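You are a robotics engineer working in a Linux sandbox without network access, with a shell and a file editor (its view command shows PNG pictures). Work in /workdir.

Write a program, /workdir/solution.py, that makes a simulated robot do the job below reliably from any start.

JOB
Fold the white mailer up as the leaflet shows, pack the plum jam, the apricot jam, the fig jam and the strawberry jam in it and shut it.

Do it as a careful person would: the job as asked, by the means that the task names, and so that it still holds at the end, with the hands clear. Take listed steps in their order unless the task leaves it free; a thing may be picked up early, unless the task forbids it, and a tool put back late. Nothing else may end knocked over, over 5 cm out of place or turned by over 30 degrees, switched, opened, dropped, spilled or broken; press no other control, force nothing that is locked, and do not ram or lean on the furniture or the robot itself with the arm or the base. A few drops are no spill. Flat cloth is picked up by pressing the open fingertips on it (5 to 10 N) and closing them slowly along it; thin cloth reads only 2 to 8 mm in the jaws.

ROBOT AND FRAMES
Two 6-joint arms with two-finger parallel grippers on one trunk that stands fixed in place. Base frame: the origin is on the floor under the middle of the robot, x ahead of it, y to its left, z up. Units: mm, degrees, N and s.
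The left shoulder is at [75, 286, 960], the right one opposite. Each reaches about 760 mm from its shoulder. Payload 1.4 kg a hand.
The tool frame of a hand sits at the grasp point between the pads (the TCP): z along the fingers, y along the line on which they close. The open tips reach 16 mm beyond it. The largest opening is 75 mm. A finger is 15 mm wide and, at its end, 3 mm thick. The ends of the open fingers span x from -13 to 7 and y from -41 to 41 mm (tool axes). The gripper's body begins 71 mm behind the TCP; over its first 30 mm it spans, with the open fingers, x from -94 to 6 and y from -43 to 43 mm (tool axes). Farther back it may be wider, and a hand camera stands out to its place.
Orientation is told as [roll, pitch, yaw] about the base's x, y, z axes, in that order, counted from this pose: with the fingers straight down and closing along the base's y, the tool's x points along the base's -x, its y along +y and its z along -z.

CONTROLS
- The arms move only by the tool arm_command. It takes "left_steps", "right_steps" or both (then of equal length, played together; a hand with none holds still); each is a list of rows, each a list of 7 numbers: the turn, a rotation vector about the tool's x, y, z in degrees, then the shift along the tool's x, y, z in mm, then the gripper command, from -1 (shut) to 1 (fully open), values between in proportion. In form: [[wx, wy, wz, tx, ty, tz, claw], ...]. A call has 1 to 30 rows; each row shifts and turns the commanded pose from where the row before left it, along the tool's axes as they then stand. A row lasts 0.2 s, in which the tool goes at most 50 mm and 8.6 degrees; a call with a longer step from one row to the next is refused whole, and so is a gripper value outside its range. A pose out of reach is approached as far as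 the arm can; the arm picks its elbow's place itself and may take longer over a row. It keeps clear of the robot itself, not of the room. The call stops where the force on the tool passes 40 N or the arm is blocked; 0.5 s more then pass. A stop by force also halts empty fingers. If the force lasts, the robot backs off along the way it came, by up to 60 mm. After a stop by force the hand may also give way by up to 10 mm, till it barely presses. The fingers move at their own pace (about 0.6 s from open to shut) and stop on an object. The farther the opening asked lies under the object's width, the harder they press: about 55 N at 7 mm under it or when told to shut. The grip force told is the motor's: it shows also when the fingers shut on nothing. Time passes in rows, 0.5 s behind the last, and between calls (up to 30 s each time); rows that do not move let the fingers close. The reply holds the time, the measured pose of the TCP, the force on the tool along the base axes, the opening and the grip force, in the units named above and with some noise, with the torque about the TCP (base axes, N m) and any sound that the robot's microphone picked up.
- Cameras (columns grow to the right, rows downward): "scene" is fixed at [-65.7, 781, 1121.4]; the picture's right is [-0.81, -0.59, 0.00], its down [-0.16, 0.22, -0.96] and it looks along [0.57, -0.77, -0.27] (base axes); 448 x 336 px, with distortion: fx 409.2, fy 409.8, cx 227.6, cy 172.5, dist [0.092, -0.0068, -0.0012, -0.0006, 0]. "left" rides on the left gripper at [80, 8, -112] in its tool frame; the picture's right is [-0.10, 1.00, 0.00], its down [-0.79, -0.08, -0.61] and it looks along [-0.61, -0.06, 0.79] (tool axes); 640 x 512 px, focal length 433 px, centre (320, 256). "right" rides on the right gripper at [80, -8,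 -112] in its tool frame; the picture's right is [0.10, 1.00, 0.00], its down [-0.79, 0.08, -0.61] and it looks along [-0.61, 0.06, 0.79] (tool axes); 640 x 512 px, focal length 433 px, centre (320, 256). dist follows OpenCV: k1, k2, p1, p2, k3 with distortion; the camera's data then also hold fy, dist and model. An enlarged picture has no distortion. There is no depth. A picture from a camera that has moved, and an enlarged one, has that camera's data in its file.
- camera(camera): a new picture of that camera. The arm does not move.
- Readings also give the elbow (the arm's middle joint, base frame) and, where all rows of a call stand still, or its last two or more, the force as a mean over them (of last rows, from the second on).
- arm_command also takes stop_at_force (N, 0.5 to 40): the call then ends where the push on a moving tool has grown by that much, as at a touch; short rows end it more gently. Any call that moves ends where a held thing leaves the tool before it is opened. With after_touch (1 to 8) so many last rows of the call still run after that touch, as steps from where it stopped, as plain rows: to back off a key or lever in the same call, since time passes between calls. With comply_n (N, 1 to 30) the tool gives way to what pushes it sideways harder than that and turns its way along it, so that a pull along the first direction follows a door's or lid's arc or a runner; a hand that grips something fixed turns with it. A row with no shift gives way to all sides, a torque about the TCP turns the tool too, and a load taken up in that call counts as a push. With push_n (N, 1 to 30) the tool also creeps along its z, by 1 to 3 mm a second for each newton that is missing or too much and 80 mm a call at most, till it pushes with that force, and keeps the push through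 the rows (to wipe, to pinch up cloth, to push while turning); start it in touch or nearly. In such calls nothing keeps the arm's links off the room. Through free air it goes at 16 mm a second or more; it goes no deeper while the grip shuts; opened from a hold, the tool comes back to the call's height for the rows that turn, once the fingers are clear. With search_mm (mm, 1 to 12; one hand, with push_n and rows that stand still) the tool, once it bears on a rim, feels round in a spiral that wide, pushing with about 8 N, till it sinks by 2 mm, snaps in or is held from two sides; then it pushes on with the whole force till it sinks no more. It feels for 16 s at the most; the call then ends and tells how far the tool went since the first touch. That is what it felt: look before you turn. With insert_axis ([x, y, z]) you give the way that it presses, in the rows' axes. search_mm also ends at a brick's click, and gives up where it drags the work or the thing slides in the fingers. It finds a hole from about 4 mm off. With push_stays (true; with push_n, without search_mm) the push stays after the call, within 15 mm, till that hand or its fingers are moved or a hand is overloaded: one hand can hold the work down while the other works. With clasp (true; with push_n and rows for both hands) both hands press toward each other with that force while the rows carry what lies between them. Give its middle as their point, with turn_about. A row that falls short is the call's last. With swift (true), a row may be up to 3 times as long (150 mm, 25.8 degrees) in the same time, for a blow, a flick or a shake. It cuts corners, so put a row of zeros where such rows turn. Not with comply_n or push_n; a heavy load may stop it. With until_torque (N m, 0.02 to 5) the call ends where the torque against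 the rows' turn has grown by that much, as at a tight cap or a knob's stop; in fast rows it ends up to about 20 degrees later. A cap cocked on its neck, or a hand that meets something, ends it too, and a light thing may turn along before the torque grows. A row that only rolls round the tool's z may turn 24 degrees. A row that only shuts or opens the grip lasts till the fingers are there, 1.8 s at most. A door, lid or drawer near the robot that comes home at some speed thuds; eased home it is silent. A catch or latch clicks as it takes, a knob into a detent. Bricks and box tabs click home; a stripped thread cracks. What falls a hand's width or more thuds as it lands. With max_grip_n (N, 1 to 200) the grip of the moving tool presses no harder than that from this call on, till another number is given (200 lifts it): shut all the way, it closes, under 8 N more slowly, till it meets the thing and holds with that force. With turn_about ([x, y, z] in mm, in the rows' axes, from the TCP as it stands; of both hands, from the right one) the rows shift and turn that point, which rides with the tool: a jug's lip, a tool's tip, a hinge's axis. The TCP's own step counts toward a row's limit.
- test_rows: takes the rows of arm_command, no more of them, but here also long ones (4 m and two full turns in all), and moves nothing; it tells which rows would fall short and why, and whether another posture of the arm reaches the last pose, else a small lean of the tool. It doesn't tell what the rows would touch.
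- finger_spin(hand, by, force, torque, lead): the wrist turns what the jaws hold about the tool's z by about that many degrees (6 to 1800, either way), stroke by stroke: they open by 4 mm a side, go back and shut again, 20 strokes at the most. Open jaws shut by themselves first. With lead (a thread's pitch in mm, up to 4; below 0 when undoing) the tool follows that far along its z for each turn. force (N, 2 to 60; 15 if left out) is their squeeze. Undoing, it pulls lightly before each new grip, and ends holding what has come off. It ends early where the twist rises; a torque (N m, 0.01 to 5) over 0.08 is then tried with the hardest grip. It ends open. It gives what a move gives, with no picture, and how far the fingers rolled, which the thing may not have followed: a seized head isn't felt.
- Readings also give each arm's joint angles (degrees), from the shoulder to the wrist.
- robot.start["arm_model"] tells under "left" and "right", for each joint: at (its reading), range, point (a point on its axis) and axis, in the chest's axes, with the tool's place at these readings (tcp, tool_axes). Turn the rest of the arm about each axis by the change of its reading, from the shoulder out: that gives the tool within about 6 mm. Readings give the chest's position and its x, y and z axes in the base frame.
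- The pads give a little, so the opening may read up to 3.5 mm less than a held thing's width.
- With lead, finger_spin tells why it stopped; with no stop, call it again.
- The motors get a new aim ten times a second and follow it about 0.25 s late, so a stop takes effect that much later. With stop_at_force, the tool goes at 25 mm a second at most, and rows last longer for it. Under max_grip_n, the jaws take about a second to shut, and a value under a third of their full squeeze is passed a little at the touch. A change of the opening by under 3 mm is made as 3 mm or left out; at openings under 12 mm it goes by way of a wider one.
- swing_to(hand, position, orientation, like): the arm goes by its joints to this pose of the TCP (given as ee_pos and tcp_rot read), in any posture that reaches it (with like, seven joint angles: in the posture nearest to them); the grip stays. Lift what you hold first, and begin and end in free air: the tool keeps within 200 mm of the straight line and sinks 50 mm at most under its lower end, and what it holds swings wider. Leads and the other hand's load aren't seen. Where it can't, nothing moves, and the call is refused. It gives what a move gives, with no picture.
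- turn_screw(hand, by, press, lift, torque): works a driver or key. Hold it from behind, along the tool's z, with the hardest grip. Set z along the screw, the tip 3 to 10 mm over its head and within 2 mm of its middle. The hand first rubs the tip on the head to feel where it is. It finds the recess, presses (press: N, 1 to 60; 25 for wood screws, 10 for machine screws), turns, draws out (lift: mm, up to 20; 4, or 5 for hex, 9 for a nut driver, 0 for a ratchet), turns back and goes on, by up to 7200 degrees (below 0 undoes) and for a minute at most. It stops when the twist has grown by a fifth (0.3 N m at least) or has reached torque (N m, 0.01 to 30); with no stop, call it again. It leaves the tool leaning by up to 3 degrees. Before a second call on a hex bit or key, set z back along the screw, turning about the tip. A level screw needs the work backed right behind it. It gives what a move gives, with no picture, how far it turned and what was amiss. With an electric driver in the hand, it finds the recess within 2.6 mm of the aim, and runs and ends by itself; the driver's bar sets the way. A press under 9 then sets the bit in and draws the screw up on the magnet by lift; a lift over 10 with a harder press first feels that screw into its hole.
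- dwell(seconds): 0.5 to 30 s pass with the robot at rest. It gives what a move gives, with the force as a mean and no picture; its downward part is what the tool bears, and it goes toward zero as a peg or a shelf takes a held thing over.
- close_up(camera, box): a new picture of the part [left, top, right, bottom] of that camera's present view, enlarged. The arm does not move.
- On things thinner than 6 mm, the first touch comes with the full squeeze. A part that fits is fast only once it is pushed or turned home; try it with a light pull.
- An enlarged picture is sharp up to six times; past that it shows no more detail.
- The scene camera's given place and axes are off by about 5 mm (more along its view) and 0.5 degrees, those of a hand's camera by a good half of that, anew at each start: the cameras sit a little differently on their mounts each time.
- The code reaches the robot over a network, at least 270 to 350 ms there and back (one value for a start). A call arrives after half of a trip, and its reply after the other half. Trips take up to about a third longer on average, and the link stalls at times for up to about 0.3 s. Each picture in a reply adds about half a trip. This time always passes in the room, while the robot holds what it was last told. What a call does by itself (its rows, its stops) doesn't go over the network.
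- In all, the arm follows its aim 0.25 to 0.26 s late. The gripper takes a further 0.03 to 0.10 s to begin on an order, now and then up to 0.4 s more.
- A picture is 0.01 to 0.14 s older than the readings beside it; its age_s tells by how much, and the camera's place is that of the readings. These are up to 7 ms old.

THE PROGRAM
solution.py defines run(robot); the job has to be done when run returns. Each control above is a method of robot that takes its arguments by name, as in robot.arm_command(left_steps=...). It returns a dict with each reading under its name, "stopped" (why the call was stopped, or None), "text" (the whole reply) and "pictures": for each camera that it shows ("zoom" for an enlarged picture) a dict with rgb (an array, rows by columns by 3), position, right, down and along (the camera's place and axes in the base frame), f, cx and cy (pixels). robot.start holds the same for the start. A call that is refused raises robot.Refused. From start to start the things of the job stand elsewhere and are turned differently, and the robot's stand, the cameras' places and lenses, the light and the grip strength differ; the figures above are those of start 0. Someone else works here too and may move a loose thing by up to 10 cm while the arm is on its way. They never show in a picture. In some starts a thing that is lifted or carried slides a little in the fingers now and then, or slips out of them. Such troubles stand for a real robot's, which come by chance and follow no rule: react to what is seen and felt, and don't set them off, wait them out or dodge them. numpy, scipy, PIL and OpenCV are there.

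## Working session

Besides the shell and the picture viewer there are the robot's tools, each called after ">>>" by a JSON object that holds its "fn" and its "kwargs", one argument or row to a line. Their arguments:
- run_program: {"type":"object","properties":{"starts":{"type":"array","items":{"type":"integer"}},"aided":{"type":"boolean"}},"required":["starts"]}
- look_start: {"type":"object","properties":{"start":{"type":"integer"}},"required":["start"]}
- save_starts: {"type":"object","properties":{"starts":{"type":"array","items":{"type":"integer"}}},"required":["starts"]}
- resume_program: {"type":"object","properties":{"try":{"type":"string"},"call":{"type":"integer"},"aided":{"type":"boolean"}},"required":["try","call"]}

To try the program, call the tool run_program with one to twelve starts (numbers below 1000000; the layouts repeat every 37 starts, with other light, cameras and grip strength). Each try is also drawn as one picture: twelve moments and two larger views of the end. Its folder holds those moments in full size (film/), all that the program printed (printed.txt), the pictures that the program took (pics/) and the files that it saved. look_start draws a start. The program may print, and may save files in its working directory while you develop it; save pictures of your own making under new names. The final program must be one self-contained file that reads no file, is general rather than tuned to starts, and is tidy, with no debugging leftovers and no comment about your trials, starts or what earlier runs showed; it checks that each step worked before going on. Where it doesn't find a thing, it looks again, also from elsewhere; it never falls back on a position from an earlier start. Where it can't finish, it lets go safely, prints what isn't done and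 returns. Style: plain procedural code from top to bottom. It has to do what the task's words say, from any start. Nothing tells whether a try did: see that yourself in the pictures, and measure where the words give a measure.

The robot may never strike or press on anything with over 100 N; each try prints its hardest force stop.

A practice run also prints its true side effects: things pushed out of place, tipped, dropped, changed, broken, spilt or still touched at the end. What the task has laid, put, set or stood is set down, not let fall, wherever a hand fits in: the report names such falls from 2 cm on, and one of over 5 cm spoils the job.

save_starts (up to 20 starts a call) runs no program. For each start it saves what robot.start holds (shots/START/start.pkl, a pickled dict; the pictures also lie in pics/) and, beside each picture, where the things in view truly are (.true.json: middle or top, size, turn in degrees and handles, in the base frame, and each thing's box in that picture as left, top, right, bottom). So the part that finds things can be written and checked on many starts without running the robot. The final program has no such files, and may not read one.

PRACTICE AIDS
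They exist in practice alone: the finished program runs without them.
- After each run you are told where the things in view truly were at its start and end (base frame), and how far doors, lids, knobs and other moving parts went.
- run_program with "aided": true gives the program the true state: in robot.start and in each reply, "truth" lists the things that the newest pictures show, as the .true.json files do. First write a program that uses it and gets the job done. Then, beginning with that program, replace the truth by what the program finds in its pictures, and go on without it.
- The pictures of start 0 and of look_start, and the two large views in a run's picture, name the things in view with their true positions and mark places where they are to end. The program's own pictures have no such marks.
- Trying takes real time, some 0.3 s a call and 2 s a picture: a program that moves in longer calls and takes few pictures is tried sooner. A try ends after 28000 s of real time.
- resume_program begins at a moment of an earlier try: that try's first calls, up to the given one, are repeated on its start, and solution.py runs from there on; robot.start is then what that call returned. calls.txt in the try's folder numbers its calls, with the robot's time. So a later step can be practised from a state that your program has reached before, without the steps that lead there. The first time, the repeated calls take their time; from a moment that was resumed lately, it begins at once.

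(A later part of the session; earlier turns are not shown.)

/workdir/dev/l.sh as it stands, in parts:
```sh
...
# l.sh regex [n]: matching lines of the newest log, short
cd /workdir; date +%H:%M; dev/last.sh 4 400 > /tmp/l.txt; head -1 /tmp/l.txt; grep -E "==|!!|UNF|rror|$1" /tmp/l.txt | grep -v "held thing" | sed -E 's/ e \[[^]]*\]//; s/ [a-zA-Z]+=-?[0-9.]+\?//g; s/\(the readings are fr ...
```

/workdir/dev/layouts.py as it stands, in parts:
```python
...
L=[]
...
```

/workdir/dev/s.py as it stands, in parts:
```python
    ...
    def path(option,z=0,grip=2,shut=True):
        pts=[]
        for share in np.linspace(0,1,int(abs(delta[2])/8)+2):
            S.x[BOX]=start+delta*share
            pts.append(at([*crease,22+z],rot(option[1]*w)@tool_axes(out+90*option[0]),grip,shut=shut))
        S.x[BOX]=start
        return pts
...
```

```bash
cd /workdir && ls runs | tail -20; ls runs/071_start35 runs/077_start35; cat dev/e7.py dev/views.py dev/vtest.py dev/layouts.py; cat dev/src_old/c_est.py | sed -n '/def cardness/,/def panel_poses/p'; python3 - <<'E'
import sys; sys.path.insert(0,'dev')
from layouts import L
for k in range(37): print(k,L[k])
E
```

```text
061_start35
062_start35
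063_start35
064_start35
065_start35
066_start35
067_start35
068_start35
069_start35
070_start35
071_start35
072_start35
073_start35
074_start0
074_start18
074_start21
074_start26
075_start35
076_start35
077_start35
runs/071_start35:
calls.txt
cp_jars.pkl
cp_shut.pkl
film
film.png
log.txt
pics
printed.txt
snaps.txt
solution.py
v356.pkl
v367.pkl
v377.pkl
v387.pkl
v397.pkl
v402.pkl
v407.pkl

runs/077_start35:
calls.txt
cp_box.pkl
cp_jars.pkl
cp_rolled.pkl
film
film.png
log.txt
pics
printed.txt
snaps.txt
solution.py
v286.pkl
v334.pkl
v346.pkl
v356.pkl
v366.pkl
v376.pkl
v384.pkl
def run(robot):
    begin(Spy(robot))
    v=make_view('left',robot.start['pictures']['left'])
    fit_view(v,(20,10,6,4),search_mailer([v],240,180)[0])
    park('right'); calibrate('left'); park('left'); calibrate('right')
    for h in SIDE: say(h,np.round(S.x[ARM[h]],2).tolist())
    park('right')
    p=S.robot.camera(camera='scene')['pictures']['scene']
    for xy in ((480,-200),(480,-120)):
        move(rest=2,right=swing('right',view_pose(np.array([*xy,800.]),330,tool_axes(10,10,15)),75)); look('right')
    snap(200); checkpoint('cal')
"""montage of saved views: views.py cols width overlay files..."""
import sys,pickle,glob,os
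exec(''.join(open(f).read() for f in sorted(glob.glob('/workdir/src/[a-y]_*.py'))))
def load(f):
    d,x,P,tb,tf,T=pickle.load(open(f,'rb'))
    S.x,S.P=x,P
    return prepared(SimpleNamespace(**d)),tb,tf,T
def overlay(v,label=''):
    im=v.rgb[:400].copy(); e=outline(S.x,v)
    if len(e.at):
        c=contrast_along(v,e,np.arange(-2,2.1)).max(1)
        for a,n,k in zip(e.at,e.normal,c): cv2.line(im,tuple(np.int32(a*8+.5)),tuple(np.int32((a+4*n)*8+.5)),(0,160,0) if k>.35 else (255,0,0),2,cv2.LINE_AA,3)
    cv2.putText(im,label,(5,25),0,.8,(0,0,255),2); return im
def sheet(ims,cols,w,out='/workdir/pics/m.png'):
    ims=[cv2.resize(i,(w,int(i.shape[0]*w/i.shape[1])),interpolation=cv2.INTER_AREA) for i in ims]
    while len(ims)%cols: ims.append(ims[0]*0)
    cv2.imwrite(out,np.vstack([np.hstack(ims[k:k+cols]) for k in range(0,len(ims),cols)])[...,::-1])
if __name__=='__main__':
    ims=[]
    for f in sys.argv[3:]:
        v=load(f)[0]; im=v.rgb[:420].copy(); cv2.putText(im,os.path.basename(f)[:-4]+v.hand[0],(5,25),0,.9,(255,0,0),2); ims.append(im)
    sheet(ims,int(sys.argv[1]),int(sys.argv[2]))
import sys,time; sys.path.insert(0,'/workdir/dev')
from views import *
np.set_printoptions(precision=1,suppress=True,linewidth=200)
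def nm(k): return k if isinstance(k,str) else ''.join(w[0] for w in k[0].split())+'.LR'[k[1]]
def tip(v):
    p,R=chain(v.hand,v.q+joint_error(S.x,v.hand,v.load,v.way))[:2]; o,A=box_frame(S.x); return (p+(TIP+50)*R[:,2]-o)@A
rng=np.random.default_rng(0); bad=[]; E=[]
for f in sys.argv[1:]:
    v,tb,tf,T=load(f); x0,P0=S.x.copy(),S.P.copy(); r0=fit_view(v); t0=tip(v); ref=S.x.copy()
    e=outline(S.x,v); cnt={n:int((e.panel==k).sum()) for k,n in enumerate(PANELS)}
    out=[]
    for trial in range(2):
        S.x,S.P=x0.copy(),P0.copy(); S.x[BOX]+=rng.normal(0,[7,7,2.5]); doubt(BOX,[7,7,2.5])
        big=[n for n in CREASES if cnt[n]>12 and (abs(ref[FOLD[n]])>10 or n in ('tuck','front',('wing',1),('wing',-1)))]
        for n in CREASES:
            if abs(ref[FOLD[n]])>5: expect(FOLD[n],ref[FOLD[n]]+rng.normal(0,3),4)
        w=big[rng.integers(len(big))] if big else None
        if w: expect(FOLD[w],ref[FOLD[w]]+rng.uniform(-45,45),30)
        r=fit_view(v); d=tip(v)-t0; fe=fold(w)-ref[FOLD[w]] if w else 0; E.append((np.linalg.norm(d),abs(fe)))
        out.append(f'{r:.2f} {d} {nm(w) if w else ""} {fe:.0f}±{np.sqrt(S.P[FOLD[w],FOLD[w]]) if w else 0:.0f}')
        if np.linalg.norm(d)>3.5 or abs(fe)>5: bad.append(overlay(v,f[5:8]+f[-8:-4]+' '+(nm(w) if w else ''))); print(f[5:8],f[-8:-4],f'{r0:.2f}',out[-1])
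E=np.array(E); print(len(E),'pos',np.percentile(E[:,0],[50,80,90,95]),'fold',np.percentile(E[:,1],[50,80,90,95]))
if bad: sheet(bad[:12],4,490)
import json,glob,numpy as np,pickle
L=[]
for s in range(37):
    T={}
    for f in glob.glob(f'/workdir/shots/{s}/pics/*.true.json'):
        d=json.load(open(f))
        for t in (d if isinstance(d,list) else d.get('things',[])): T[t['name']]=t
    m=T['white mailer']; J={n:np.array(T[n+' jam']['centre'][:2]) for n in ('plum','apricot','fig','strawberry') if n+' jam' in T}
    L.append(dict(box=np.array([*m['centre'][:2],(m['yaw']+270)%360-180]),jars=J,tray=T.get('jam tray')))
    if __name__=='__main__':
        P=np.array(list(J.values())); print(s,L[-1]['box'],len(J),P.mean(0).round() if len(J) else '', np.round(np.degrees(np.arctan2(*(P[1]-P[0])[::-1]))%90) if len(J)>1 else '')
def cardness(view):
    """For each pixel 1 where it looks like white card, -1 where it is coloured, 0 where it is dark or hidden."""
    top = np.percentile(view.bright[view.clear > 0], 90)
    return np.clip((0.27 - view.warm) / 0.1, -1, 1) * np.clip((view.bright - top + 1.0) / 0.3, 0, 1) * view.clear


def table_grid(middle, half, cell):
    steps = np.arange(-half, half + 1e-6, cell)
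    x, y = np.meshgrid(middle[0] + steps, middle[1] + steps)
    return np.dstack([x, y, np.full_like(x, TABLE)])


def search_mailer(views, span, turn):
    """Slides and turns the mailer's shape over the table as the views show it; returns the best pose and its score."""
    cell, half = 4.0, 320.0
    cameras = [camera_pose(S.x, view) for view in views]
    origin = box_frame(S.x)[0]
    grid = table_grid(origin, half + span, cell)
    seen = sum(sample(cardness(view), project(view, camera, grid)) for view, camera in zip(views, cameras))
    shape = np.float32(first_panel(panel_poses(S.x), cameras[0][0], table_grid(origin, half, cell) - cameras[0][0]) >= 0)
    rim = cv2.dilate(shape, np.ones((11, 11))) - shape
    core = cv2.erode(shape, np.ones((11, 11)))
    template = shape - 0.7 * core - rim
    best = (-np.inf,)
    for angle in np.arange(-turn, turn + 1e-6, 3.0):
        M = cv2.getRotationMatrix2D((half / cell, half / cell), -angle, 1)
        scores = cv2.matchTemplate(np.float32(np.clip(seen, -1, 1)), cv2.warpAffine(template, M, template.shape), cv2.TM_CCORR)
        _, score, _, (column, row) = cv2.minMaxLoc(scores)
        best = max(best, (score / np.abs(template).sum(), column * cell - span, row * cell - span, angle))
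    return S.x[BOX] + best[1:], best[0]


def match_edges(view, reach):
    """Finds the mailer's outline against the table within reach pixels of where it should be."""
    camera, poses = camera_pose(S.x, view), panel_poses(S.x)
    panel = EDGES[:, 0].astype(int)
    facing = np.sign(np.sum((camera[0] - poses[1]) * poses[0][:, :, 2], axis=1))
    points = np.c_[EDGES[:, 1:3], facing[panel] * CARD / 2]
    outward = np.c_[EDGES[:, 3:5], np.zeros(len(EDGES))]

    def pixels(local):
        return project(view, camera, on_panels(poses, panel, local))

    at = pixels(points)
    normal = (pixels(points + np.cross(outward, UP)) - at)[:, ::-1] * [1, -1]
    normal /= np.linalg.norm(normal, axis=1, keepdims=True) + 1e-9
    normal *= np.sign(np.sum(normal * (pixels(points + outward) - at), axis=1, keepdims=True))
    middle = pixels(points * [1, 1, 0])
    inside, outside = (first_panel(poses, camera[0], rays(view, camera, middle + d * normal)) for d in (-4, 4))
    use = (inside == panel) & (outside < 0) & (sample(view.clear, at) > 0.99)
    if use.sum() < 10:
        return None
    panel, points, at, normal = panel[use], points[use], at[use], normal[use]
    steps = np.arange(-reach - 3, reach + 6.01, 0.5)
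    line = at[:, None] + steps[:, None] * normal[:, None]
    bright, warm = sample(view.bright, line), sample(view.warm, line)
    white = np.percentile(warm[:, :4], 35)
    card = np.clip(1 - (warm - white - 0.08) / 0.3, 0, 1)
    drop = (card[:, :-4] - card[:, 4:])[:, :-6] * (bright[:, :-10] > np.median(bright[:, :4]) - 0.7)
    k, rows = np.clip(drop.argmax(axis=1), 1, drop.shape[1] - 2), np.arange(len(drop))
    before, peak, after = drop[rows, k - 1], drop[rows, k], drop[rows, k + 1]
    offset = steps[k + 2] + 0.25 * np.clip((before - after) / np.minimum(before - 2 * peak + after, -1e-6), -2, 2)
    found = (peak > 0.2) & (warm[rows, k + 10] > white + 0.2) & (bright[rows, k + 10] > bright[rows, k] - 1.6)
    return SimpleNamespace(panel=panel[found], points=points[found], normal=normal[found], tried=panel,
                           target=(at + offset[:, None] * normal)[found])


def edge_residuals(x, view, edges):
    at = project(view, camera_pose(x, view), on_panels(panel_poses(x), edges.panel, edges.points))
    return np.sum((at - edges.target) * edges.normal, axis=1)


def fit_view(view, reaches=(14, 7, 4), guess=None):
    """Refines the estimate by one view, starting from a guess at the mailer's pose if one is given.

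    Returns the share of the outline in view that fits; a view that fits badly changes nothing.
    """
    prior = (S.x, S.P)
    free = np.r_[ARM[view.hand], BOX, list(FOLD.values())]
    if guess is not None:
        corners = np.array([[u, v, 0.0] for u in (-80, 120) for v in (-120, 120)])

        def corner_pixels(x):
            origin, A = box_frame(x)
            return project(view, camera_pose(x, view), origin + corners @ A.T).ravel()

        S.x = S.x.copy()
        S.x[BOX] = guess
        target = corner_pixels(S.x)
        update(lambda x: corner_pixels(x) - target, prior, free, 1e3, 2.0)
    for reach in reaches:
        edges = match_edges(view, reach)
        if edges is None or len(edges.panel) < 15:
            S.x = prior[0]
            return 0.0
        P = update(lambda x: edge_residuals(x, view, edges), prior, free, max(reach / 3, 1.2), max(reach / 2, 2.5))
    share = np.sum(np.abs(edge_residuals(S.x, view, edges)) < 2) / len(edges.tried)
    S.x, S.P = (S.x, P) if share > 0.25 else prior
    return share


0 {'box': array([382., 237., -41.]), 'jars': {'plum': array([ 530., -301.]), 'apricot': array([ 502., -226.]), 'fig': array([ 427., -255.]), 'strawberry': array([ 456., -330.])}, 'tray': None}
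1 {'box': array([315., 119.,   0.]), 'jars': {'plum': array([ 465., -314.]), 'apricot': array([ 386., -305.]), 'fig': array([ 377., -385.]), 'strawberry': array([ 457., -393.])}, 'tray': {'name': 'jam tray', 'centre': [421.0, -349.0, 776.0], 'size': [180.0, 180.0, 12.0], 'yaw': 174.0, 'tilt': 0, 'foot_top_z': [770.0, 782.0], 'box': [0, 187, 103, 334]}}
2 {'box': array([453., 226.,  -4.]), 'jars': {'plum': array([ 527., -218.]), 'apricot': array([ 607., -218.]), 'fig': array([ 607., -138.]), 'strawberry': array([ 527., -138.])}, 'tray': None}
3 {'box': array([463., 234., -26.]), 'jars': {'plum': array([ 458., -146.]), 'apricot': array([ 459., -226.]), 'fig': array([ 539., -225.]), 'strawberry': array([ 538., -145.])}, 'tray': {'name': 'jam tray', 'centre': [498.0, -185.0, 776.0], 'size': [180.0, 180.0, 12.0], 'yaw': -89.0, 'tilt': 0, 'foot_top_z': [770.0, 782.0], 'box': [0, 239, 122, 373]}}
4 {'box': array([437., 175.,   8.]), 'jars': {'plum': array([ 591., -141.]), 'apricot': array([ 530., -194.]), 'fig': array([ 583., -254.]), 'strawberry': array([ 643., -201.])}, 'tray': None}
5 {'box': array([453., 264.,   2.]), 'jars': {'plum': array([400., -58.]), 'apricot': array([ 364., -130.]), 'fig': array([ 436., -166.]), 'strawberry': array([472., -94.])}, 'tray': None}
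6 {'box': array([449., 162.,  23.]), 'jars': {'plum': array([ 523., -223.]), 'apricot': array([ 462., -172.]), 'fig': array([ 410., -233.]), 'strawberry': array([ 471., -284.])}, 'tray': None}
7 {'box': array([376., 319., -21.]), 'jars': {'plum': array([455., -19.]), 'apricot': array([416., -89.]), 'fig': array([ 486., -128.]), 'strawberry': array([525., -58.])}, 'tray': None}
8 {'box': array([478., 158.,  -1.]), 'jars': {'plum': array([ 534., -306.]), 'apricot': array([ 518., -227.]), 'fig': array([ 440., -243.]), 'strawberry': array([ 455., -321.])}, 'tray': None}
9 {'box': array([473., 316.,  16.]), 'jars': {'plum': array([ 544., -131.]), 'apricot': array([609., -86.]), 'fig': array([564., -20.]), 'strawberry': array([498., -66.])}, 'tray': None}
10 {'box': array([404., 279.,   8.]), 'jars': {'plum': array([ 421., -201.]), 'apricot': array([ 498., -223.]), 'fig': array([ 520., -146.]), 'strawberry': array([ 444., -124.])}, 'tray': None}
11 {'box': array([433., 265.,  22.]), 'jars': {'plum': array([ 564., -121.]), 'apricot': array([559., -42.]), 'fig': array([479., -47.]), 'strawberry': array([ 484., -127.])}, 'tray': None}
12 {'box': array([330., 122., -12.]), 'jars': {'plum': array([ 461., -255.]), 'apricot': array([ 392., -297.]), 'fig': array([ 434., -365.]), 'strawberry': array([ 502., -324.])}, 'tray': None}
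13 {'box': array([476., 174., -28.]), 'jars': {'plum': array([ 539., -139.]), 'apricot': array([ 486., -198.]), 'fig': array([ 545., -252.]), 'strawberry': array([ 599., -193.])}, 'tray': {'name': 'jam tray', 'centre': [542.0, -196.0, 776.0], 'size': [180.0, 180.0, 12.0], 'yaw': -132.0, 'tilt': 0, 'foot_top_z': [770.0, 782.0], 'box': [0, 226, 131, 373]}}
14 {'box': array([347., 128., -25.]), 'jars': {'plum': array([ 478., -237.]), 'apricot': array([ 399., -246.]), 'fig': array([ 408., -326.]), 'strawberry': array([ 487., -317.])}, 'tray': {'name': 'jam tray', 'centre': [443.0, -281.0, 776.0], 'size': [180.0, 180.0, 12.0], 'yaw': -173.0, 'tilt': 0, 'foot_top_z': [770.0, 782.0], 'box': [0, 198, 130, 369]}}
15 {'box': array([438., 281.,   3.]), 'jars': {'plum': array([ 379., -209.]), 'apricot': array([ 444., -256.]), 'fig': array([ 491., -192.]), 'strawberry': array([ 427., -144.])}, 'tray': None}
16 {'box': array([446., 113.,  12.]), 'jars': {'plum': array([ 574., -175.]), 'apricot': array([ 494., -168.]), 'fig': array([ 488., -248.]), 'strawberry': array([ 568., -254.])}, 'tray': None}
17 {'box': array([425., 202.,   8.]), 'jars': {'plum': array([466., -99.]), 'apricot': array([ 413., -159.]), 'fig': array([ 472., -212.]), 'strawberry': array([ 526., -152.])}, 'tray': None}
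18 {'box': array([278.,  58.,   7.]), 'jars': {'plum': array([ 507., -273.]), 'apricot': array([ 439., -230.]), 'fig': array([ 396., -297.]), 'strawberry': array([ 463., -340.])}, 'tray': {'name': 'jam tray', 'centre': [451.0, -285.0, 776.0], 'size': [180.0, 180.0, 12.0], 'yaw': 147.0, 'tilt': 0, 'foot_top_z': [770.0, 782.0], 'box': [0, 213, 115, 368]}}
19 {'box': array([395., 258.,  71.]), 'jars': {'plum': array([ 496., -205.]), 'apricot': array([ 506., -126.]), 'fig': array([ 426., -115.]), 'strawberry': array([ 416., -195.])}, 'tray': None}
20 {'box': array([441., 260.,  -4.]), 'jars': {'plum': array([ 610., -209.]), 'apricot': array([ 675., -162.]), 'fig': array([628., -97.]), 'strawberry': array([ 563., -144.])}, 'tray': None}
21 {'box': array([525., 167., 141.]), 'jars': {'plum': array([ 485., -204.]), 'apricot': array([ 503., -126.]), 'fig': array([ 425., -108.]), 'strawberry': array([ 407., -186.])}, 'tray': None}
22 {'box': array([437., 205.,   7.]), 'jars': {'plum': array([ 545., -236.]), 'apricot': array([ 566., -159.]), 'fig': array([ 489., -138.]), 'strawberry': array([ 468., -215.])}, 'tray': None}
23 {'box': array([383., 187.,  14.]), 'jars': {'plum': array([ 562., -252.]), 'apricot': array([ 518., -186.]), 'fig': array([ 451., -231.]), 'strawberry': array([ 496., -297.])}, 'tray': None}
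24 {'box': array([333., 169.,  -3.]), 'jars': {'plum': array([ 485., -267.]), 'apricot': array([ 440., -201.]), 'fig': array([ 374., -246.]), 'strawberry': array([ 419., -312.])}, 'tray': None}
25 {'box': array([380., 279., -13.]), 'jars': {'plum': array([ 431., -228.]), 'apricot': array([ 465., -156.]), 'fig': array([ 392., -122.]), 'strawberry': array([ 359., -195.])}, 'tray': None}
26 {'box': array([390.,  75.,  76.]), 'jars': {'plum': array([ 416., -317.]), 'apricot': array([ 488., -352.]), 'fig': array([ 523., -280.]), 'strawberry': array([ 451., -245.])}, 'tray': {'name': 'jam tray', 'centre': [469.0, -298.0, 776.0], 'size': [180.0, 180.0, 12.0], 'yaw': -26.0, 'tilt': 0, 'foot_top_z': [770.0, 782.0], 'box': [0, 246, 88, 384]}}
27 {'box': array([434., 295., -16.]), 'jars': {'plum': array([510., -39.]), 'apricot': array([435.,  -9.]), 'fig': array([406., -84.]), 'strawberry': array([ 481., -113.])}, 'tray': None}
28 {'box': array([426., 229.,   0.]), 'jars': {'plum': array([ 529., -137.]), 'apricot': array([ 455., -168.]), 'fig': array([ 485., -242.]), 'strawberry': array([ 559., -211.])}, 'tray': None}
29 {'box': array([410., 224., -20.]), 'jars': {'plum': array([ 583., -181.]), 'apricot': array([ 554., -106.]), 'fig': array([ 479., -136.]), 'strawberry': array([ 509., -210.])}, 'tray': None}
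30 {'box': array([482., 270.,  12.]), 'jars': {'plum': array([ 515., -196.]), 'apricot': array([ 587., -162.]), 'fig': array([553., -90.]), 'strawberry': array([ 481., -124.])}, 'tray': None}
31 {'box': array([425., 185., -10.]), 'jars': {'plum': array([605., -76.]), 'apricot': array([528., -56.]), 'fig': array([ 508., -133.]), 'strawberry': array([ 585., -153.])}, 'tray': None}
32 {'box': array([462., 110.,  18.]), 'jars': {'plum': array([ 559., -268.]), 'apricot': array([ 639., -263.]), 'fig': array([ 635., -183.]), 'strawberry': array([ 555., -188.])}, 'tray': None}
33 {'box': array([457., 271.,   9.]), 'jars': {'plum': array([ 424., -187.]), 'apricot': array([ 462., -258.]), 'fig': array([ 532., -220.]), 'strawberry': array([ 494., -149.])}, 'tray': None}
34 {'box': array([392., 271.,  24.]), 'jars': {'plum': array([ 596., -119.]), 'apricot': array([565., -46.]), 'fig': array([492., -77.]), 'strawberry': array([ 523., -150.])}, 'tray': None}
35 {'box': array([388., 149.,   4.]), 'jars': {'plum': array([ 497., -108.]), 'apricot': array([ 443., -167.]), 'fig': array([ 502., -221.]), 'strawberry': array([ 556., -162.])}, 'tray': {'name': 'jam tray', 'centre': [499.0, -164.0, 776.0], 'size': [180.0, 180.0, 12.0], 'yaw': -132.0, 'tilt': 0, 'foot_top_z': [770.0, 782.0], 'box': [27, 219, 234, 335]}}
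36 {'box': array([433., 240., -15.]), 'jars': {'plum': array([ 481., -200.]), 'apricot': array([ 492., -279.]), 'fig': array([ 571., -268.]), 'strawberry': array([ 560., -189.])}, 'tray': None}
```

View /workdir/start0/pics/000_scene.png

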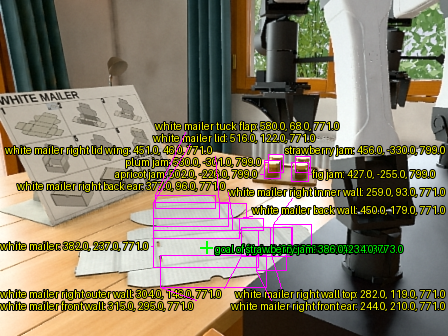

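View /workdir/runs/077_start35/film.png

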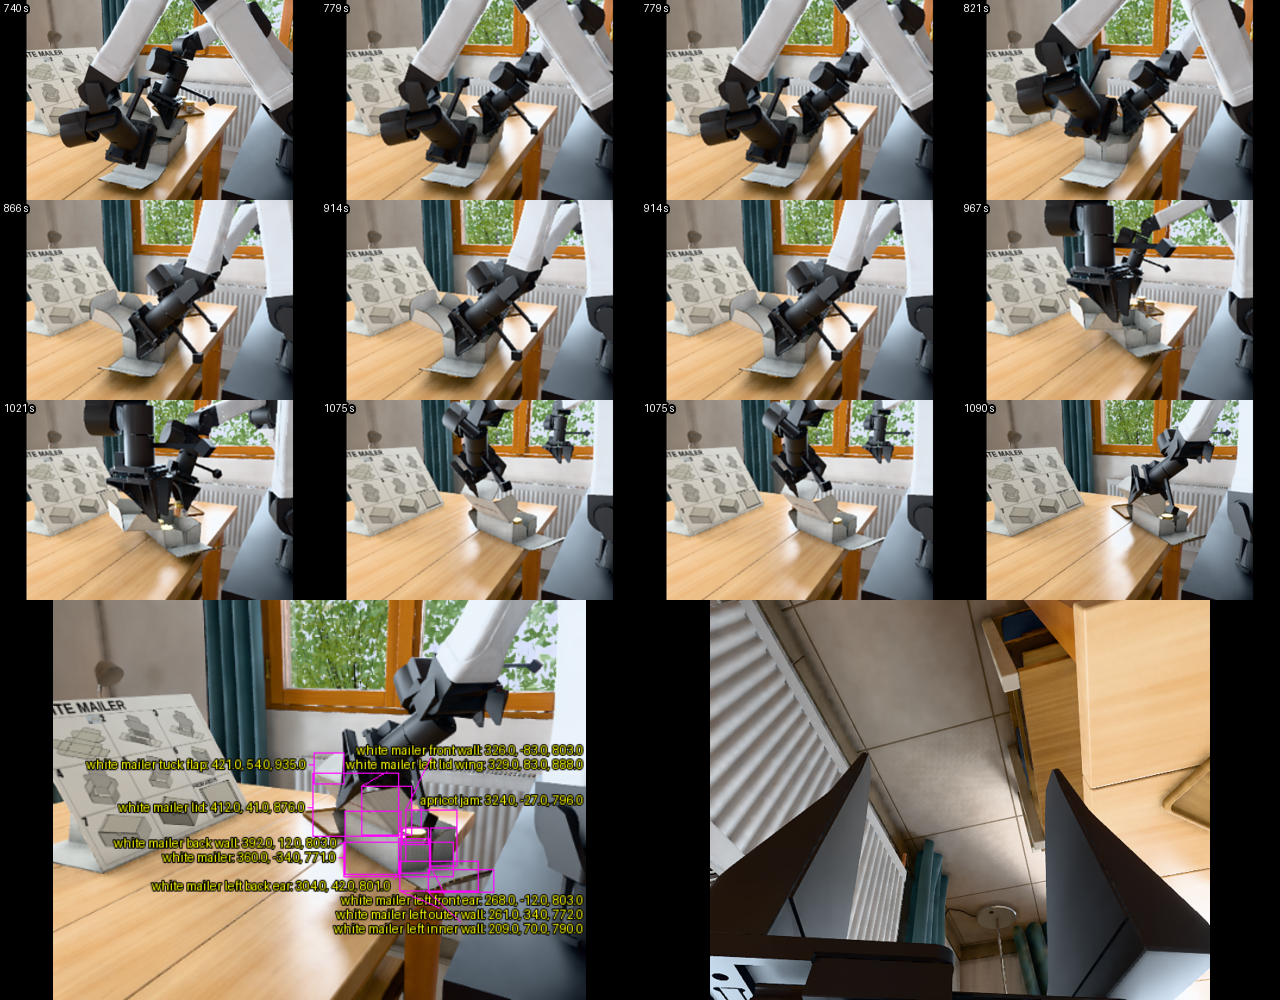

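```bash
cd /workdir && cut -c1-260 runs/071_start35/log.txt | tail -32; echo; sed -E 's/ e \[[^]]*\]//; s/ [a-zA-Z]+=-?[0-9.]+\?//g' runs/075_start35/log.txt | cut -c1-200 | grep -v "held thing" | head -120
```

```text
   near 385 {'r tray': -13}
386 above r [-26.2  29.6 106.4] e [-2.5 -2.4  1.1] F [-3.7  0.4 -1.7] g 44.0 32 front=89.8 feR=89.5 iR=100.4 tR=78.8 oR=89.7 feL=89.5? oL=89.6 back=90.4 beR=89.5? tL=87.3 beL=89.6? iL=92.0 wL=82.6 lid=-79.7? wR=90.8? tuck=101.2? B[401.  94.  51.]
387 fit r 0.74 hand in box moved [-0.4 -0.8  0.5] box [399.6 102.6  51.6] true [401.  94.  51.]
388 low r [-26.6  31.7  29.7] e [-2.9 -0.3  0.4] F [ 0.3 -0.1 -0.4] g 44.0 32 front=89.8 feR=89.5 iR=100.4 tR=78.8 oR=89.7 feL=89.5 oL=89.6 back=90.4 beR=89.5? tL=87.3 beL=89.6? iL=92.0 wL=82.6? lid=-79.7? wR=90.8? tuck=101.2? B[401.  94.  51.]
389 down r [-27.6  31.8  26.2] e [-3.8 -0.2  2.9] F [-1.3 -0.6 13.7] g 44.0 32 front=89.8 feR=89.5 iR=100.4 tR=78.8 oR=89.7 feL=89.5 oL=89.6 back=90.3 beR=89.5? tL=87.3 beL=89.6? iL=92.0 wL=82.6? lid=-79.7? wR=90.8? tuck=101.2? B[401.  94.  51.]
391 off front=89.8 feR=89.5 iR=100.4 tR=78.8 oR=89.7 feL=89.5 oL=89.6 back=90.3 beR=89.5? tL=87.3 beL=89.6? iL=92.0 wL=82.6? lid=-79.7? wR=90.8? tuck=101.2? B[401.  94.  51.]
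{'plu': [28.0, 25.0, 26.0], 'apr': [-28.0, 25.0, 26.0], 'fig': [-190.0, -281.0, 29.0], 'str': [25.0, -38.0, 26.0]}
   easiest (22, 0) margin 40 room 36
   near 393 {'r tray': 1}
393 around r [-191.5 -280.9   30.1] e [-1.8  0.6  1.6] F [-0.7 -0.2  0.8] g 64.4 0 front=89.8? feR=89.5 iR=100.4 tR=78.8 oR=89.7 feL=89.5? oL=89.6 back=90.3? beR=89.5? tL=87.3 beL=89.6? iL=92.0 wL=82.6 lid=-79.7? wR=90.8? tuck=101.2 B[401.  94.  51.]
   near 394 {'r tray': -9}
394 grip r [-191.1 -281.2   28.7] e [-1.5  0.3  0.2] F [ 0.6 -0.9  5.3] g 43.4 33 front=89.8? feR=89.5 iR=100.4 tR=78.8 oR=89.7 feL=89.5? oL=89.6 back=90.3? beR=89.5? tL=87.3 beL=89.6? iL=92.0 wL=82.6 lid=-79.7? wR=90.8? tuck=101.2 B[401.  94.  51.]
   near 395 {'r tray': -13}
396 above r [-25.8 -30.6 107. ] e [-2.   1.4  1.8] F [-3.9 -0.1 -1.2] g 43.4 33 front=89.8 feR=89.5 iR=100.4 tR=78.8 oR=89.7 feL=89.5 oL=89.6? back=90.3 beR=89.5 tL=87.3 beL=89.6? iL=92.0 wL=82.6? lid=-79.7? wR=90.8? tuck=101.2? B[401.  94.  51.]
397 fit r 0.72 hand in box moved [-0.1  1.6  0.6] box [400.7 101.8  51.7] true [401.  94.  51.]
398 low r [-26.7 -30.9  30.2] e [-3.   1.1  0.9] F [-0.8  1.2 -0.6] g 43.4 33 front=89.8 feR=89.5 iR=100.4 tR=78.8 oR=89.7 feL=89.5? oL=89.6 back=90.3 beR=89.5 tL=87.3 beL=89.6? iL=92.0 wL=82.6? lid=-79.7? wR=90.8? tuck=101.2? B[401.  94.  51.]
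399 down r [-26.9 -30.4  26.8] e [-3.2  1.6  3.6] F [-1.8  0.6 14.3] g 43.4 33 front=89.8 feR=89.5 iR=100.4 tR=78.8 oR=89.7 feL=89.5? oL=89.6 back=90.3 beR=89.5 tL=87.3 beL=89.6? iL=92.0 wL=82.6? lid=-79.7? wR=90.8? tuck=101.2? B[401.  94.  51.]
401 off front=89.8 feR=89.5 iR=100.4 tR=78.8 oR=89.7 feL=89.5? oL=89.6 back=90.3 beR=89.5 tL=87.3 beL=89.6? iL=92.0 wL=82.6? lid=-79.7? wR=90.8? tuck=101.2? B[401.  94.  51.]
{'plu': [28.0, 27.0, 26.0], 'apr': [-28.0, 26.0, 26.0], 'fig': [-27.0, -37.0, 26.0], 'str': [25.0, -36.0, 26.0]}
== checkpoint jars call 405
   easiest (-1, -40, 0) margin 26 room 12
407 fit l 0.67 hand in box moved [-1.7 -2.4  3.3] box [400.  104.1  51.6] true [401.  94.  51.]
408 hook l [116.9   0.2  93.9] e [-5.1  0.2 -0.3] F [ 2.4 -1.4 -0.8] g 75.0 0 front=89.8? feR=89.5? iR=100.4 tR=78.8 oR=89.7? feL=89.5? oL=89.6 back=90.4 beR=89.5? tL=87.3 beL=89.6? iL=92.0 wL=82.6 lid=-77.4 wR=90.8 tuck=101.2 B[401.  94.  51.]
409 50 l [ 80.6   2.  154.2] e [-4.8  2.   0.2] F [ 2.6 -1.6 -0.5] g 75.0 0 front=89.8? feR=89.5? iR=100.4 tR=78.8 oR=89.7? feL=89.5? oL=89.6 back=90.4 beR=89.5? tL=87.3 beL=89.6? iL=92.0 wL=82.6 lid=-39.9 wR=90.8 tuck=101.2 B[401.  94.  51.]
410 90 l [ 18.1   3.5 162.4] e [-6.2  3.5 -0.3] F [ 2.4 -1.1  0.4] g 75.0 0 front=89.8 feR=89.5? iR=100.4? tR=78.8 oR=89.7? feL=89.5? oL=89.6 back=90.9 beR=89.5? tL=87.3 beL=89.6? iL=92.0 wL=82.6 lid=2.0 wR=90.8 tuck=101.2 B[401.  94.  51.]
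412 132 l [-32.4   3.9 113.7] e [-4.6  3.9 -2.6] F [0.1 0.3 1.6] g 75.0 0 front=89.8 feR=89.5? iR=100.4? tR=78.8 oR=89.7? feL=89.5? oL=89.6 back=90.9 beR=89.5? tL=87.3 beL=89.6? iL=92.0 wL=88.0 lid=44.1 wR=90.8 tuck=101.2 B[401.  94.  51.]
414 142 l [-23.8   3.3 102.6] e [-6.5  3.3 -4.3] F [0.3 1.2 3. ] g 37.0 1 front=89.8 feR=89.5? iR=100.4? tR=78.7 oR=89.7? feL=89.5? oL=89.6 back=91.2 beR=89.5? tL=87.2 beL=89.6? iL=92.1 wL=88.3 lid=55.6 wR=90.8 tuck=122.0 B[400.  94.  51.]
416 158 l [-29.3   3.1  83.9] e [-0.3  3.1 -0.7] F [-2.2  5.3  9.8] g 40.9 4 front=89.8 feR=89.5? iR=100.4? tR=78.7 oR=89.7? feL=89.5? oL=89.6 back=91.2 beR=89.5? tL=87.2 beL=89.6? iL=92.1 wL=88.5 lid=67.2 wR=90.8 tuck=116.9 B[400.  94.  51.]
418 175 l [-73.3  11.8  59.7] e [-1.4 11.8 -8.9] F [ 1.8 -0.1  2.4] g 73.4 1 front=89.4 feR=89.5 iR=100.4? tR=78.7 oR=89.7? feL=89.5? oL=89.6 back=91.2? beR=89.5? tL=87.2 beL=89.6? iL=92.1 wL=89.0 lid=90.6 wR=90.8 tuck=98.7 B[400.  93.  52.]
419 181 l [-71.1  14.3  51.1] e [ 4.3 14.3 -7.8] F [-3.5  8.6 25. ] g 73.4 0 front=89.4 feR=89.5 iR=100.4? tR=78.7 oR=89.7? feL=89.5? oL=89.6 back=91.2? beR=89.5? tL=87.2 beL=89.6? iL=92.1 wL=89.1 lid=91.5 wR=90.8 tuck=97.8 B[400.  93.  52.]
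422 off l [-74.6   0.9 130.6] e [0.8 0.9 0. ] F [ 0.2 -0.5 -1.8] g 73.4 0 front=89.4 feR=89.5 iR=100.4? tR=78.7 oR=89.7? feL=89.5? oL=89.6 back=91.2? beR=89.5? tL=87.2 beL=89.6? iL=92.1 wL=88.0 lid=40.9 wR=90.8 tuck=102.6 B[400.  93.  52.]
== checkpoint shut call 423

   easiest (-1, 0) margin 17 room 9
tuck option (-1, 0)
110 fit l 0.62 hand in box moved [-3.4 -4.4 -0.3] box [358.3 183.4  62. ] true [356. 175.  61.]
111 down l [260.3  29.6  -3.2] F [ 4.  -1.2 15.3] g 59.9 0 wL=89 wR=93 B[357. 176.  61.]
  try -2.6 16 59.9 55.7
112 13 l [256.3  30.4   5.1] F [ 3.5 -2.1 11.1] g 55.7 6 wL=89 wR=93 tuck=14 B[357. 175.  61.]
113 top l [229.2  31.9   1.2] F [ 1.5 -0.5  6.6] g 0.0 13 wL=89 wR=93 B[356. 175.  61.]
114 off wL=89 wR=93 B[355. 171.  61.]
116 fit l 0.63 hand in box moved [ 0.1 -2.  -0. ] box [356.4 179.9  62.2] true [355. 171.  61.]
117 down l [260.7  30.3  -3.1] F [ 1.6 -1.3 14.9] g 59.9 0 wL=89 wR=93 B[355. 171.  61.]
  try -4 16 59.9 53.5
118 13 l [258.   30.5   4.9] F [ 3.4  0.1 11.3] g 53.5 6 wL=89 wR=93 tuck=14 B[356. 171.  61.]
119 top l [243.8  32.7  21.5] F [ 2.5 -1.8 20.2] g 52.4 10 wL=89 wR=93 tuck=57 B[356. 171.  61.]
120 off wL=89 wR=93 tuck=28 B[356. 170.  61.]
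   easiest (-1, -5) margin 32 room 6
tuck option (-1, -5)
122 fit l 0.6 hand in box moved [ 2.1 -1.3  0.4] box [356.5 177.5  62.4] true [356. 170.  61.]
125 tilted 99 51 l [226.5  33.6  19.5] F [ 5.1  0.4 16.5] g 48.2 6 iL=21 wL=89 wR=93 tuck=79 B[349. 156.  62.]
127 closed l [214.3  33.6   4.2] F [ 1.6 -0.7 14.5] g 7.3 0 iL=21 wL=89 wR=93 tuck=146 B[349. 171.  60.]
128 off iL=21 wL=89 wR=93 tuck=79 B[350. 172.  59.]
   easiest (1, 0) margin 25 room 27
front option (1, 0)
131 fit l 0.97 hand in box moved [ 1.3 -0.4 -0.5] box [350.4 179.1  59.6] true [350. 172.  59.]
132 down l [-91.7 -29.1  -1.6] F [-4.3  1.6 17.3] g 68.6 0 iR=20 B[350. 172.  59.]
  try -2.6 16 68.6 59.9
133 13 l [-88.7 -29.1   6.5] F [-1.1  2.1  7.3] g 59.9 9 front=14 iR=20 B[351. 172.  59.]
134 top l [-74.9 -29.4  22.5] F [-2.1  1.3 17.5] g 58.8 11 front=55 iR=20 B[351. 172.  59.]
135 off front=26 iR=20 B[351. 173.  59.]
   easiest (1, 5) margin 32 room 6
front option (1, 5)
137 fit l 0.8 hand in box moved [ 0.3 -1.6 -0.5] box [350.2 181.1  59.3] true [351. 173.  59.]
140 tilted 91 58 l [-62.  -31.   21.1] F [-5.   0.6 11.4] g 54.6 3 front=76 iR=20 B[356. 181.  61.]
141 closed l [-44.8 -28.3   1.8] F [-3.1 -0.2 15.2] g 6.2 0 front=139 feR=-8 iR=20 feL=-8 B[350. 177.  63.]
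142 off front=74 iR=20 B[350. 177.  63.]
== checkpoint t call 142
   easiest (-1, -10) margin 23 room 97
drag (-1, -10)
145 fit l 0.66 hand in box moved [-3.4  1.2  0.9] box [351.8 187.5  63.2] true [350. 177.  63.]
147 grip l [187.   77.8  20.7] F [-0.   0.2  0.4] g 3.9 0 iL=21 wL=89 wR=93 tuck=79 B[351. 176.  63.]
148 dragged l [ 184.  -111.4   23.9] F [-1.4  3.  -0.4] g 2.2 31 iL=20 wL=89 wR=93 tuck=79 B[388. 150.  22.] tilt1 z773.0
149 off iL=20 wL=89 wR=93 tuck=79 B[388. 150.  22.]
   easiest (90, 0, 25) margin 45 room 65
   easiest ((85, 50), -34, -54, 10) margin 36 room 12
151 hold l [78.5 53.1 -1.8] F [ 1.   1.2 17.9] g 0.0 36 front=74 iL=20 wL=89 wR=93 B[388. 150.  22.]
155 fit r 0.52 hand in box moved [-5.3 -1.4  1.5] box [393.5 165.3  23.8] true [388. 150.  22.]
156 135 r [-29.3 -25.2  34.3] F [-7.6 -2.7  3.6] g 0.0 36 front=137 feR=-2 feL=-2 wL=89 B[388. 150.  22.]
157 (145, 6) r [-26.1 -25.8  30.2] F [-7.7 -0.6  8.8] g 0.0 36 front=142 feR=-11 feL=-11 wL=89 B[388. 150.  22.]
158 (153, 8) r [-24.1 -25.9  25.3] F [-9.3 -1.1 12.6] g 0.0 36 front=147 feR=-22 feL=-22 wL=89 B[388. 150.  22.]
159 (160, 10) r [-23.  -26.2  21.3] F [-8.8  1.5 18. ] g 0.0 36 front=150 feR=-32 feL=-32 wL=89 B[388. 150.  22.]
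160 (163, 13) r [-20.8 -26.4  16.6] F [-8.7  2.1 18.3] g 0.0 36 front=156 feR=-53 feL=-53 wL=89 B[389. 150.  22.]
161 (163, 16) r [-19.  -25.6  12.5] F [-7.4  1.1 16.3] g 0.0 36 front=162 feR=-75 feL=-75 wL=89 B[389. 150.  22.]
162 held r [-19.  -25.6  12.5] F [-7.4  1.1 16.3] g 0.0 36 front=162 feR=-77 feL=-77 wL=89 B[389. 150.  22.]
163 off front=97 feR=-43 feL=-43 iL=20 wL=89 B[389. 150.  22.]
167 fit l 0.89 hand in box moved [3.5 7.6 1.5] box [392.6 160.6  22.7] true [389. 150.  22.]
   easiest ((-23, 8), 0, 0, 30) margin 34 room 32
169 hold r [-31.9   4.3  -5.1] F [-2.5 -1.4 24.6] g 70.0 0 front=85 feR=-42 feL=-42 wL=89 tuck=78 B[388. 150.  22.]
171 grip l [181.   77.8  27.6] F [-4.6  3.   0.7] g 2.2 50 front=85 feR=-42 feL=-42 wL=89 tuck=78 B[388. 150.  22.]
172 (60, 35, -5, 0) l [127.2  95.1 103.5] F [ 5.7 -1.2 -4.4] g 2.2 50 front=85 feR=-42 feL=-42 back=51 wL=45 lid=-13 tuck=78 B[389. 150.  22.]
173 (120, 32, -8, -8) l [ 74.1  97.9 110.7] F [ 3.6  9.3 17. ] g 2.2 50 front=85 feR=-42 feL=-42 back=96 wL=44 lid=-56 tuck=78 B[389. 151.  23.]
174 (160, 36, -2, -15) l [34.3 99.2 72.2] F [ 0.4 10.2 21.1] g 2.2 50 front=85 feR=-42 feL=-42 back=151 beL=-39 iL=20 wL=44 lid=-118 B[389. 151.  23.]
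175 (166, 38, -1, -18) l [ 29.5 100.1  64.8] F [ 2.9  1.7 18.3] g 2.2 50 front=85 feL=-42 back=160 beL=-71 iL=20 wL=44 lid=-127 wR=92 B[389. 151.  23.]
176 held l [ 29.5 100.1  64.8] F [ 2.9  1.7 18.3] g 2.2 50 front=85 feL=-42 back=160 beL=-71 iL=20 wL=44 lid=-127 wR=92 B[389. 151.  23.]
177 back l [118.   88.4  99.3] F [-0.9 -1.9 -6.8] g 2.2 49 front=84 feR=-42 feL=-42 back=84 beL=-39 wL=68 lid=-75 tuck=78 B[390. 151.  22.] tilt1 z772.0
179 off l [102.9  98.5 166.9] F [-0.8  0.4 -1.9] g 44.2 0 front=84 feR=-42 feL=-42 back=84 beL=-39 wL=69 tuck=78 B[390. 151.  22.]
== checkpoint back call 181
   easiest (1, 0) margin 29 room 99
drag (1, 0)
183 fit l 0.55 hand in box moved [ 4.8 -0.5 -1. ] box [389.3 160.9  22.6] true [390. 151.  23.]
185 grip l [-57.2 -30.   20.9] F [ 0.1 -0.1  0.1] g 2.8 8 front=90 feR=-42 iR=20 feL=-42 back=83 beR=-42 lid=-75 B[390. 150.  22.]
186 dragged l [-44.1  28.8  23. ] F [ 0.3 -1.7 -1.2] g 2.2 31 front=89 feR=-42 iR=20 feL=-42 back=82 beR=-42 lid=-74 B[394. 190.   0.] tilt1 z772.0
187 off front=90 feR=-42 feL=-42 back=82 beR=-42 lid=-74 wR=92 B[394. 190.   0.]
   easiest (1, 0, 0, 44) margin 24 room 11
   easiest (1, 15, 0, 40) margin 9 room 14
   easiest ((-8, -70.0), 53, 53, 20) margin 18 room 47
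190 hold r [-15.  -74.3  -3.9] F [ 0.1  0.3 21.1] g 0.0 38 front=90 feR=-42 iR=20 feL=-42 back=82 beR=-42 lid=-74 wR=92 B[394. 190.   0.]
193 fit l 0.87 hand in box moved [ 5.3  1.5 -0.5] box [390.6 199.    0.6] true [394. 190.   0.]
194 behind l [-118.1  111.1   10.7] F [-1.1 -0.4  0.7] g 14.8 0 front=90 feR=-42 iR=20 feL=-42 back=82 iL=20 B[394. 190.   0.]
195 45 l [-50.9 111.    8.5] F [-0.4  0.9  2.1] g 44.5 0 front=92 feR=-42 iR=20 feL=51 back=82 iL=20 B[395. 190.   0.]
196 90 l [-55.   82.6  37.2] F [-1.3  1.1  0.8] g 54.3 0 front=90 feR=-42 iR=20 feL=99 back=82 iL=20 B[395. 190.   0.]
197 133 l [-68.7  56.2  38.3] F [ 1.8  1.5 -0.7] g 38.6 0 front=82 feR=-42 iR=20 feL=162 back=82 iL=20 B[395. 190.   0.]
198 pinch l [-55.5  58.9  37.1] F [ 1.6 -0.4 -0.7] g 10.9 1 front=84 feR=-42 iR=19 feL=166 back=82 iL=20 B[395. 190.   0.]
199 off front=84 feR=-42 iR=19 feL=92 back=82 iL=17 B[395. 190.   0.]
201 fit l 0.91 hand in box moved [-3.7  0.5 -0.4] box [394.8 198.8   0.3] true [395. 190.   0.]
202 behind l [112.  114.6   8.2] F [ 3.2  0.8 -0.6] g 15.4 0 front=84 feR=-42 iR=19 back=82 beL=-40 wL=69 B[395. 190.   0.]
203 45 l [ 49.9 114.5   6.8] F [3.1 2.1 0.1] g 44.0 0 front=84 feR=-42 feL=92 beL=54 iL=17 wL=69 B[394. 190.   0.]
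204 90 l [50.6 87.9 34.8] F [ 0.4  2.6 -0.4] g 54.3 0 front=84 feR=-42 feL=92 back=82 beL=103 wL=69 B[394. 190.   0.]
205 133 l [61.5 64.2 39.9] F [ 0.1  1.6 -1. ] g 38.6 0 front=84 feR=-42 feL=92 back=82 beL=148 wL=69 lid=-74 B[394. 190.   0.]
206 pinch l [57.1 61.4 38.3] F [-2.2  3.8  1.5] g 11.5 19 front=84 feR=-42 feL=92 back=89 beL=172 wL=69 lid=-74 B[394. 190.   0.]
207 off front=84 feR=-42 iR=19 back=82 beL=95 iL=17 wL=69 B[394. 190.   0.]
   easiest (-1, 0, 0, 44) margin 44 room 20
   easiest (-1, -15, 10, 48) margin 24 room 1
   easiest ((-8, 70.0), -6, -6, 10) margin 43 room 34
213 hold l [-13.9  71.2  -0.7] F [ 1.8 -0.  14.9] g 0.0 34 front=85 feR=-42 feL=77 back=82 beL=89 iL=17 wL=69 lid=-74 B[394. 190.   0.]
215 fit r 0.61 hand in box moved [ 2.6  1.7 -0.4] box [392.2 197.2   0.2] true [394. 190.   0.]
216 behind r [-116.9 -110.5   10.3] F [-0.7 -2.1  0.7] g 15.1 0 front=85 feR=-42 feL=77 back=82 beL=89 iL=17 B[394. 190.   0.]
217 45 r [ -50.7 -106.6   13.5] F [-0.6 -1.4  0.4] g 43.7 0 front=92 feR=56 iR=19 feL=75 back=82 beL=89 B[395. 190.   0.]
218 90 r [-46.6 -69.5  47.3] F [-1.3 -2.2  0.7] g 53.8 1 front=86 feR=113 feL=75 back=82 beL=89 iL=17 B[395. 190.   0.]
219 133 r [-66.2 -49.   41.9] F [-0.6 -1.4  1.9] g 38.1 0 front=78 feR=155 feL=75 back=82 beL=89 iL=17 B[395. 190.   0.]
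220 pinch r [-56.2 -51.7  39.6] F [2.2 2.4 0.1] g 11.2 1 front=86 feR=168 feL=75 back=82 beL=89 iL=17 B[395. 190.   0.]
221 off front=85 feR=92 iR=19 feL=75 back=82 beL=89 iL=17 B[395. 190.   0.]
223 fit r 0.55 hand in box moved [-5.2 -0.3  1.6] box [395.7 196.8   0.9] true [395. 190.   0.]
   near 224 {'r tray': -11}
224 behind r [ 113.6 -111.7   11.2] F [-3.9 -2.3  0.2] g 14.8 0 front=85 feL=75 back=82 beR=-41 beL=89 iL=17 wR=92 B[395. 190.   0.]
   near 225 {'r tray': 2}
225 45 r [  52.3 -117.6    7.7] F [ 3.2 -1.5  4.1] g 43.4 0 front=85 feR=92 iR=19 feL=75 beR=45 beL=89 B[394. 190.   0.]
226 90 r [ 52.2 -86.1  35.5] F [ 2.5  0.8 -0.9] g 52.4 0 front=85 feR=92 feL=75 beR=108 beL=89 wR=92 B[394. 191.   0.]
227 133 r [ 72.  -61.8  45.6] F [-2.3 -4.5 -0.3] g 38.6 0 front=85 feR=92 feL=75 back=68 beR=137 beL=88 wR=92 B[398. 193.   3.]
228 pinch r [ 68.9 -61.2  41.5] F [ 1.1 -4.   5.9] g 11.5 6 front=85 feR=92 feL=75 back=86 beR=172 beL=88 wR=92 B[401. 196.   5.]
229 off front=85 iR=19 feL=75 back=85 beR=96 beL=88 iL=18 B[401. 196.   5.]
== checkpoint ears call 232
   easiest (20, 0) margin 15 room 9
   easiest (0,) margin 32 room 41
234 landed l [-1.1 65.2 60.9] F [-2.1  0.7  4.8] g 63.8 0 front=85 feL=75 back=86 beR=96 beL=93 iL=18 wL=69 lid=-75 B[401. 196.   5.]
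235 drawn l [-1.2 66.4 54.5] F [-2.1  1.8 16.7] g 43.4 0 front=85 feL=75 back=92 beR=96 beL=91 iL=18 wL=69 lid=-75 B[401. 196.   6.]
237 fit r 0.46 hand in box moved [ 3.4  2.7 -0.5] box [395.4 198.8   7. ] true [401. 196.   6.]
238 beside r [  -0.5 -228.8    5.8] F [-0.9  0.4 -0.6] g 0.0 39 front=85 iR=19 feL=75 back=92 beL=91 wL=69 B[401. 196.   6.]
239 touch r [  -1.  -211.6    4.2] F [-1.7 -2.4  1.9] g 0.0 38 front=85 iR=19 feL=75 back=92 beL=91 wL=69 B[401. 196.   6.]
240 lifted r [   0.  -187.8   36.2] F [ 1.8 -1.4  0. ] g 0.0 38 front=85 iR=40 tR=9 oR=3 feL=75 back=92 beL=91 wL=69 B[401. 196.   6.]
241 up r [ -0.8 -89.  103.5] F [-2.1 -0.8  1.9] g 0.0 39 feR=92 iR=34 tR=8 oR=73 feL=75 back=92 beR=96 beL=91 wL=69 B[401. 196.   6.]
242 over r [  1.5 -74.   32.9] F [-2.4 -3.4  1.7] g 22.1 1 front=85 feR=91 iR=120 tR=36 oR=90 feL=75 back=92 beR=94 beL=92 B[401. 196.   5.]
```

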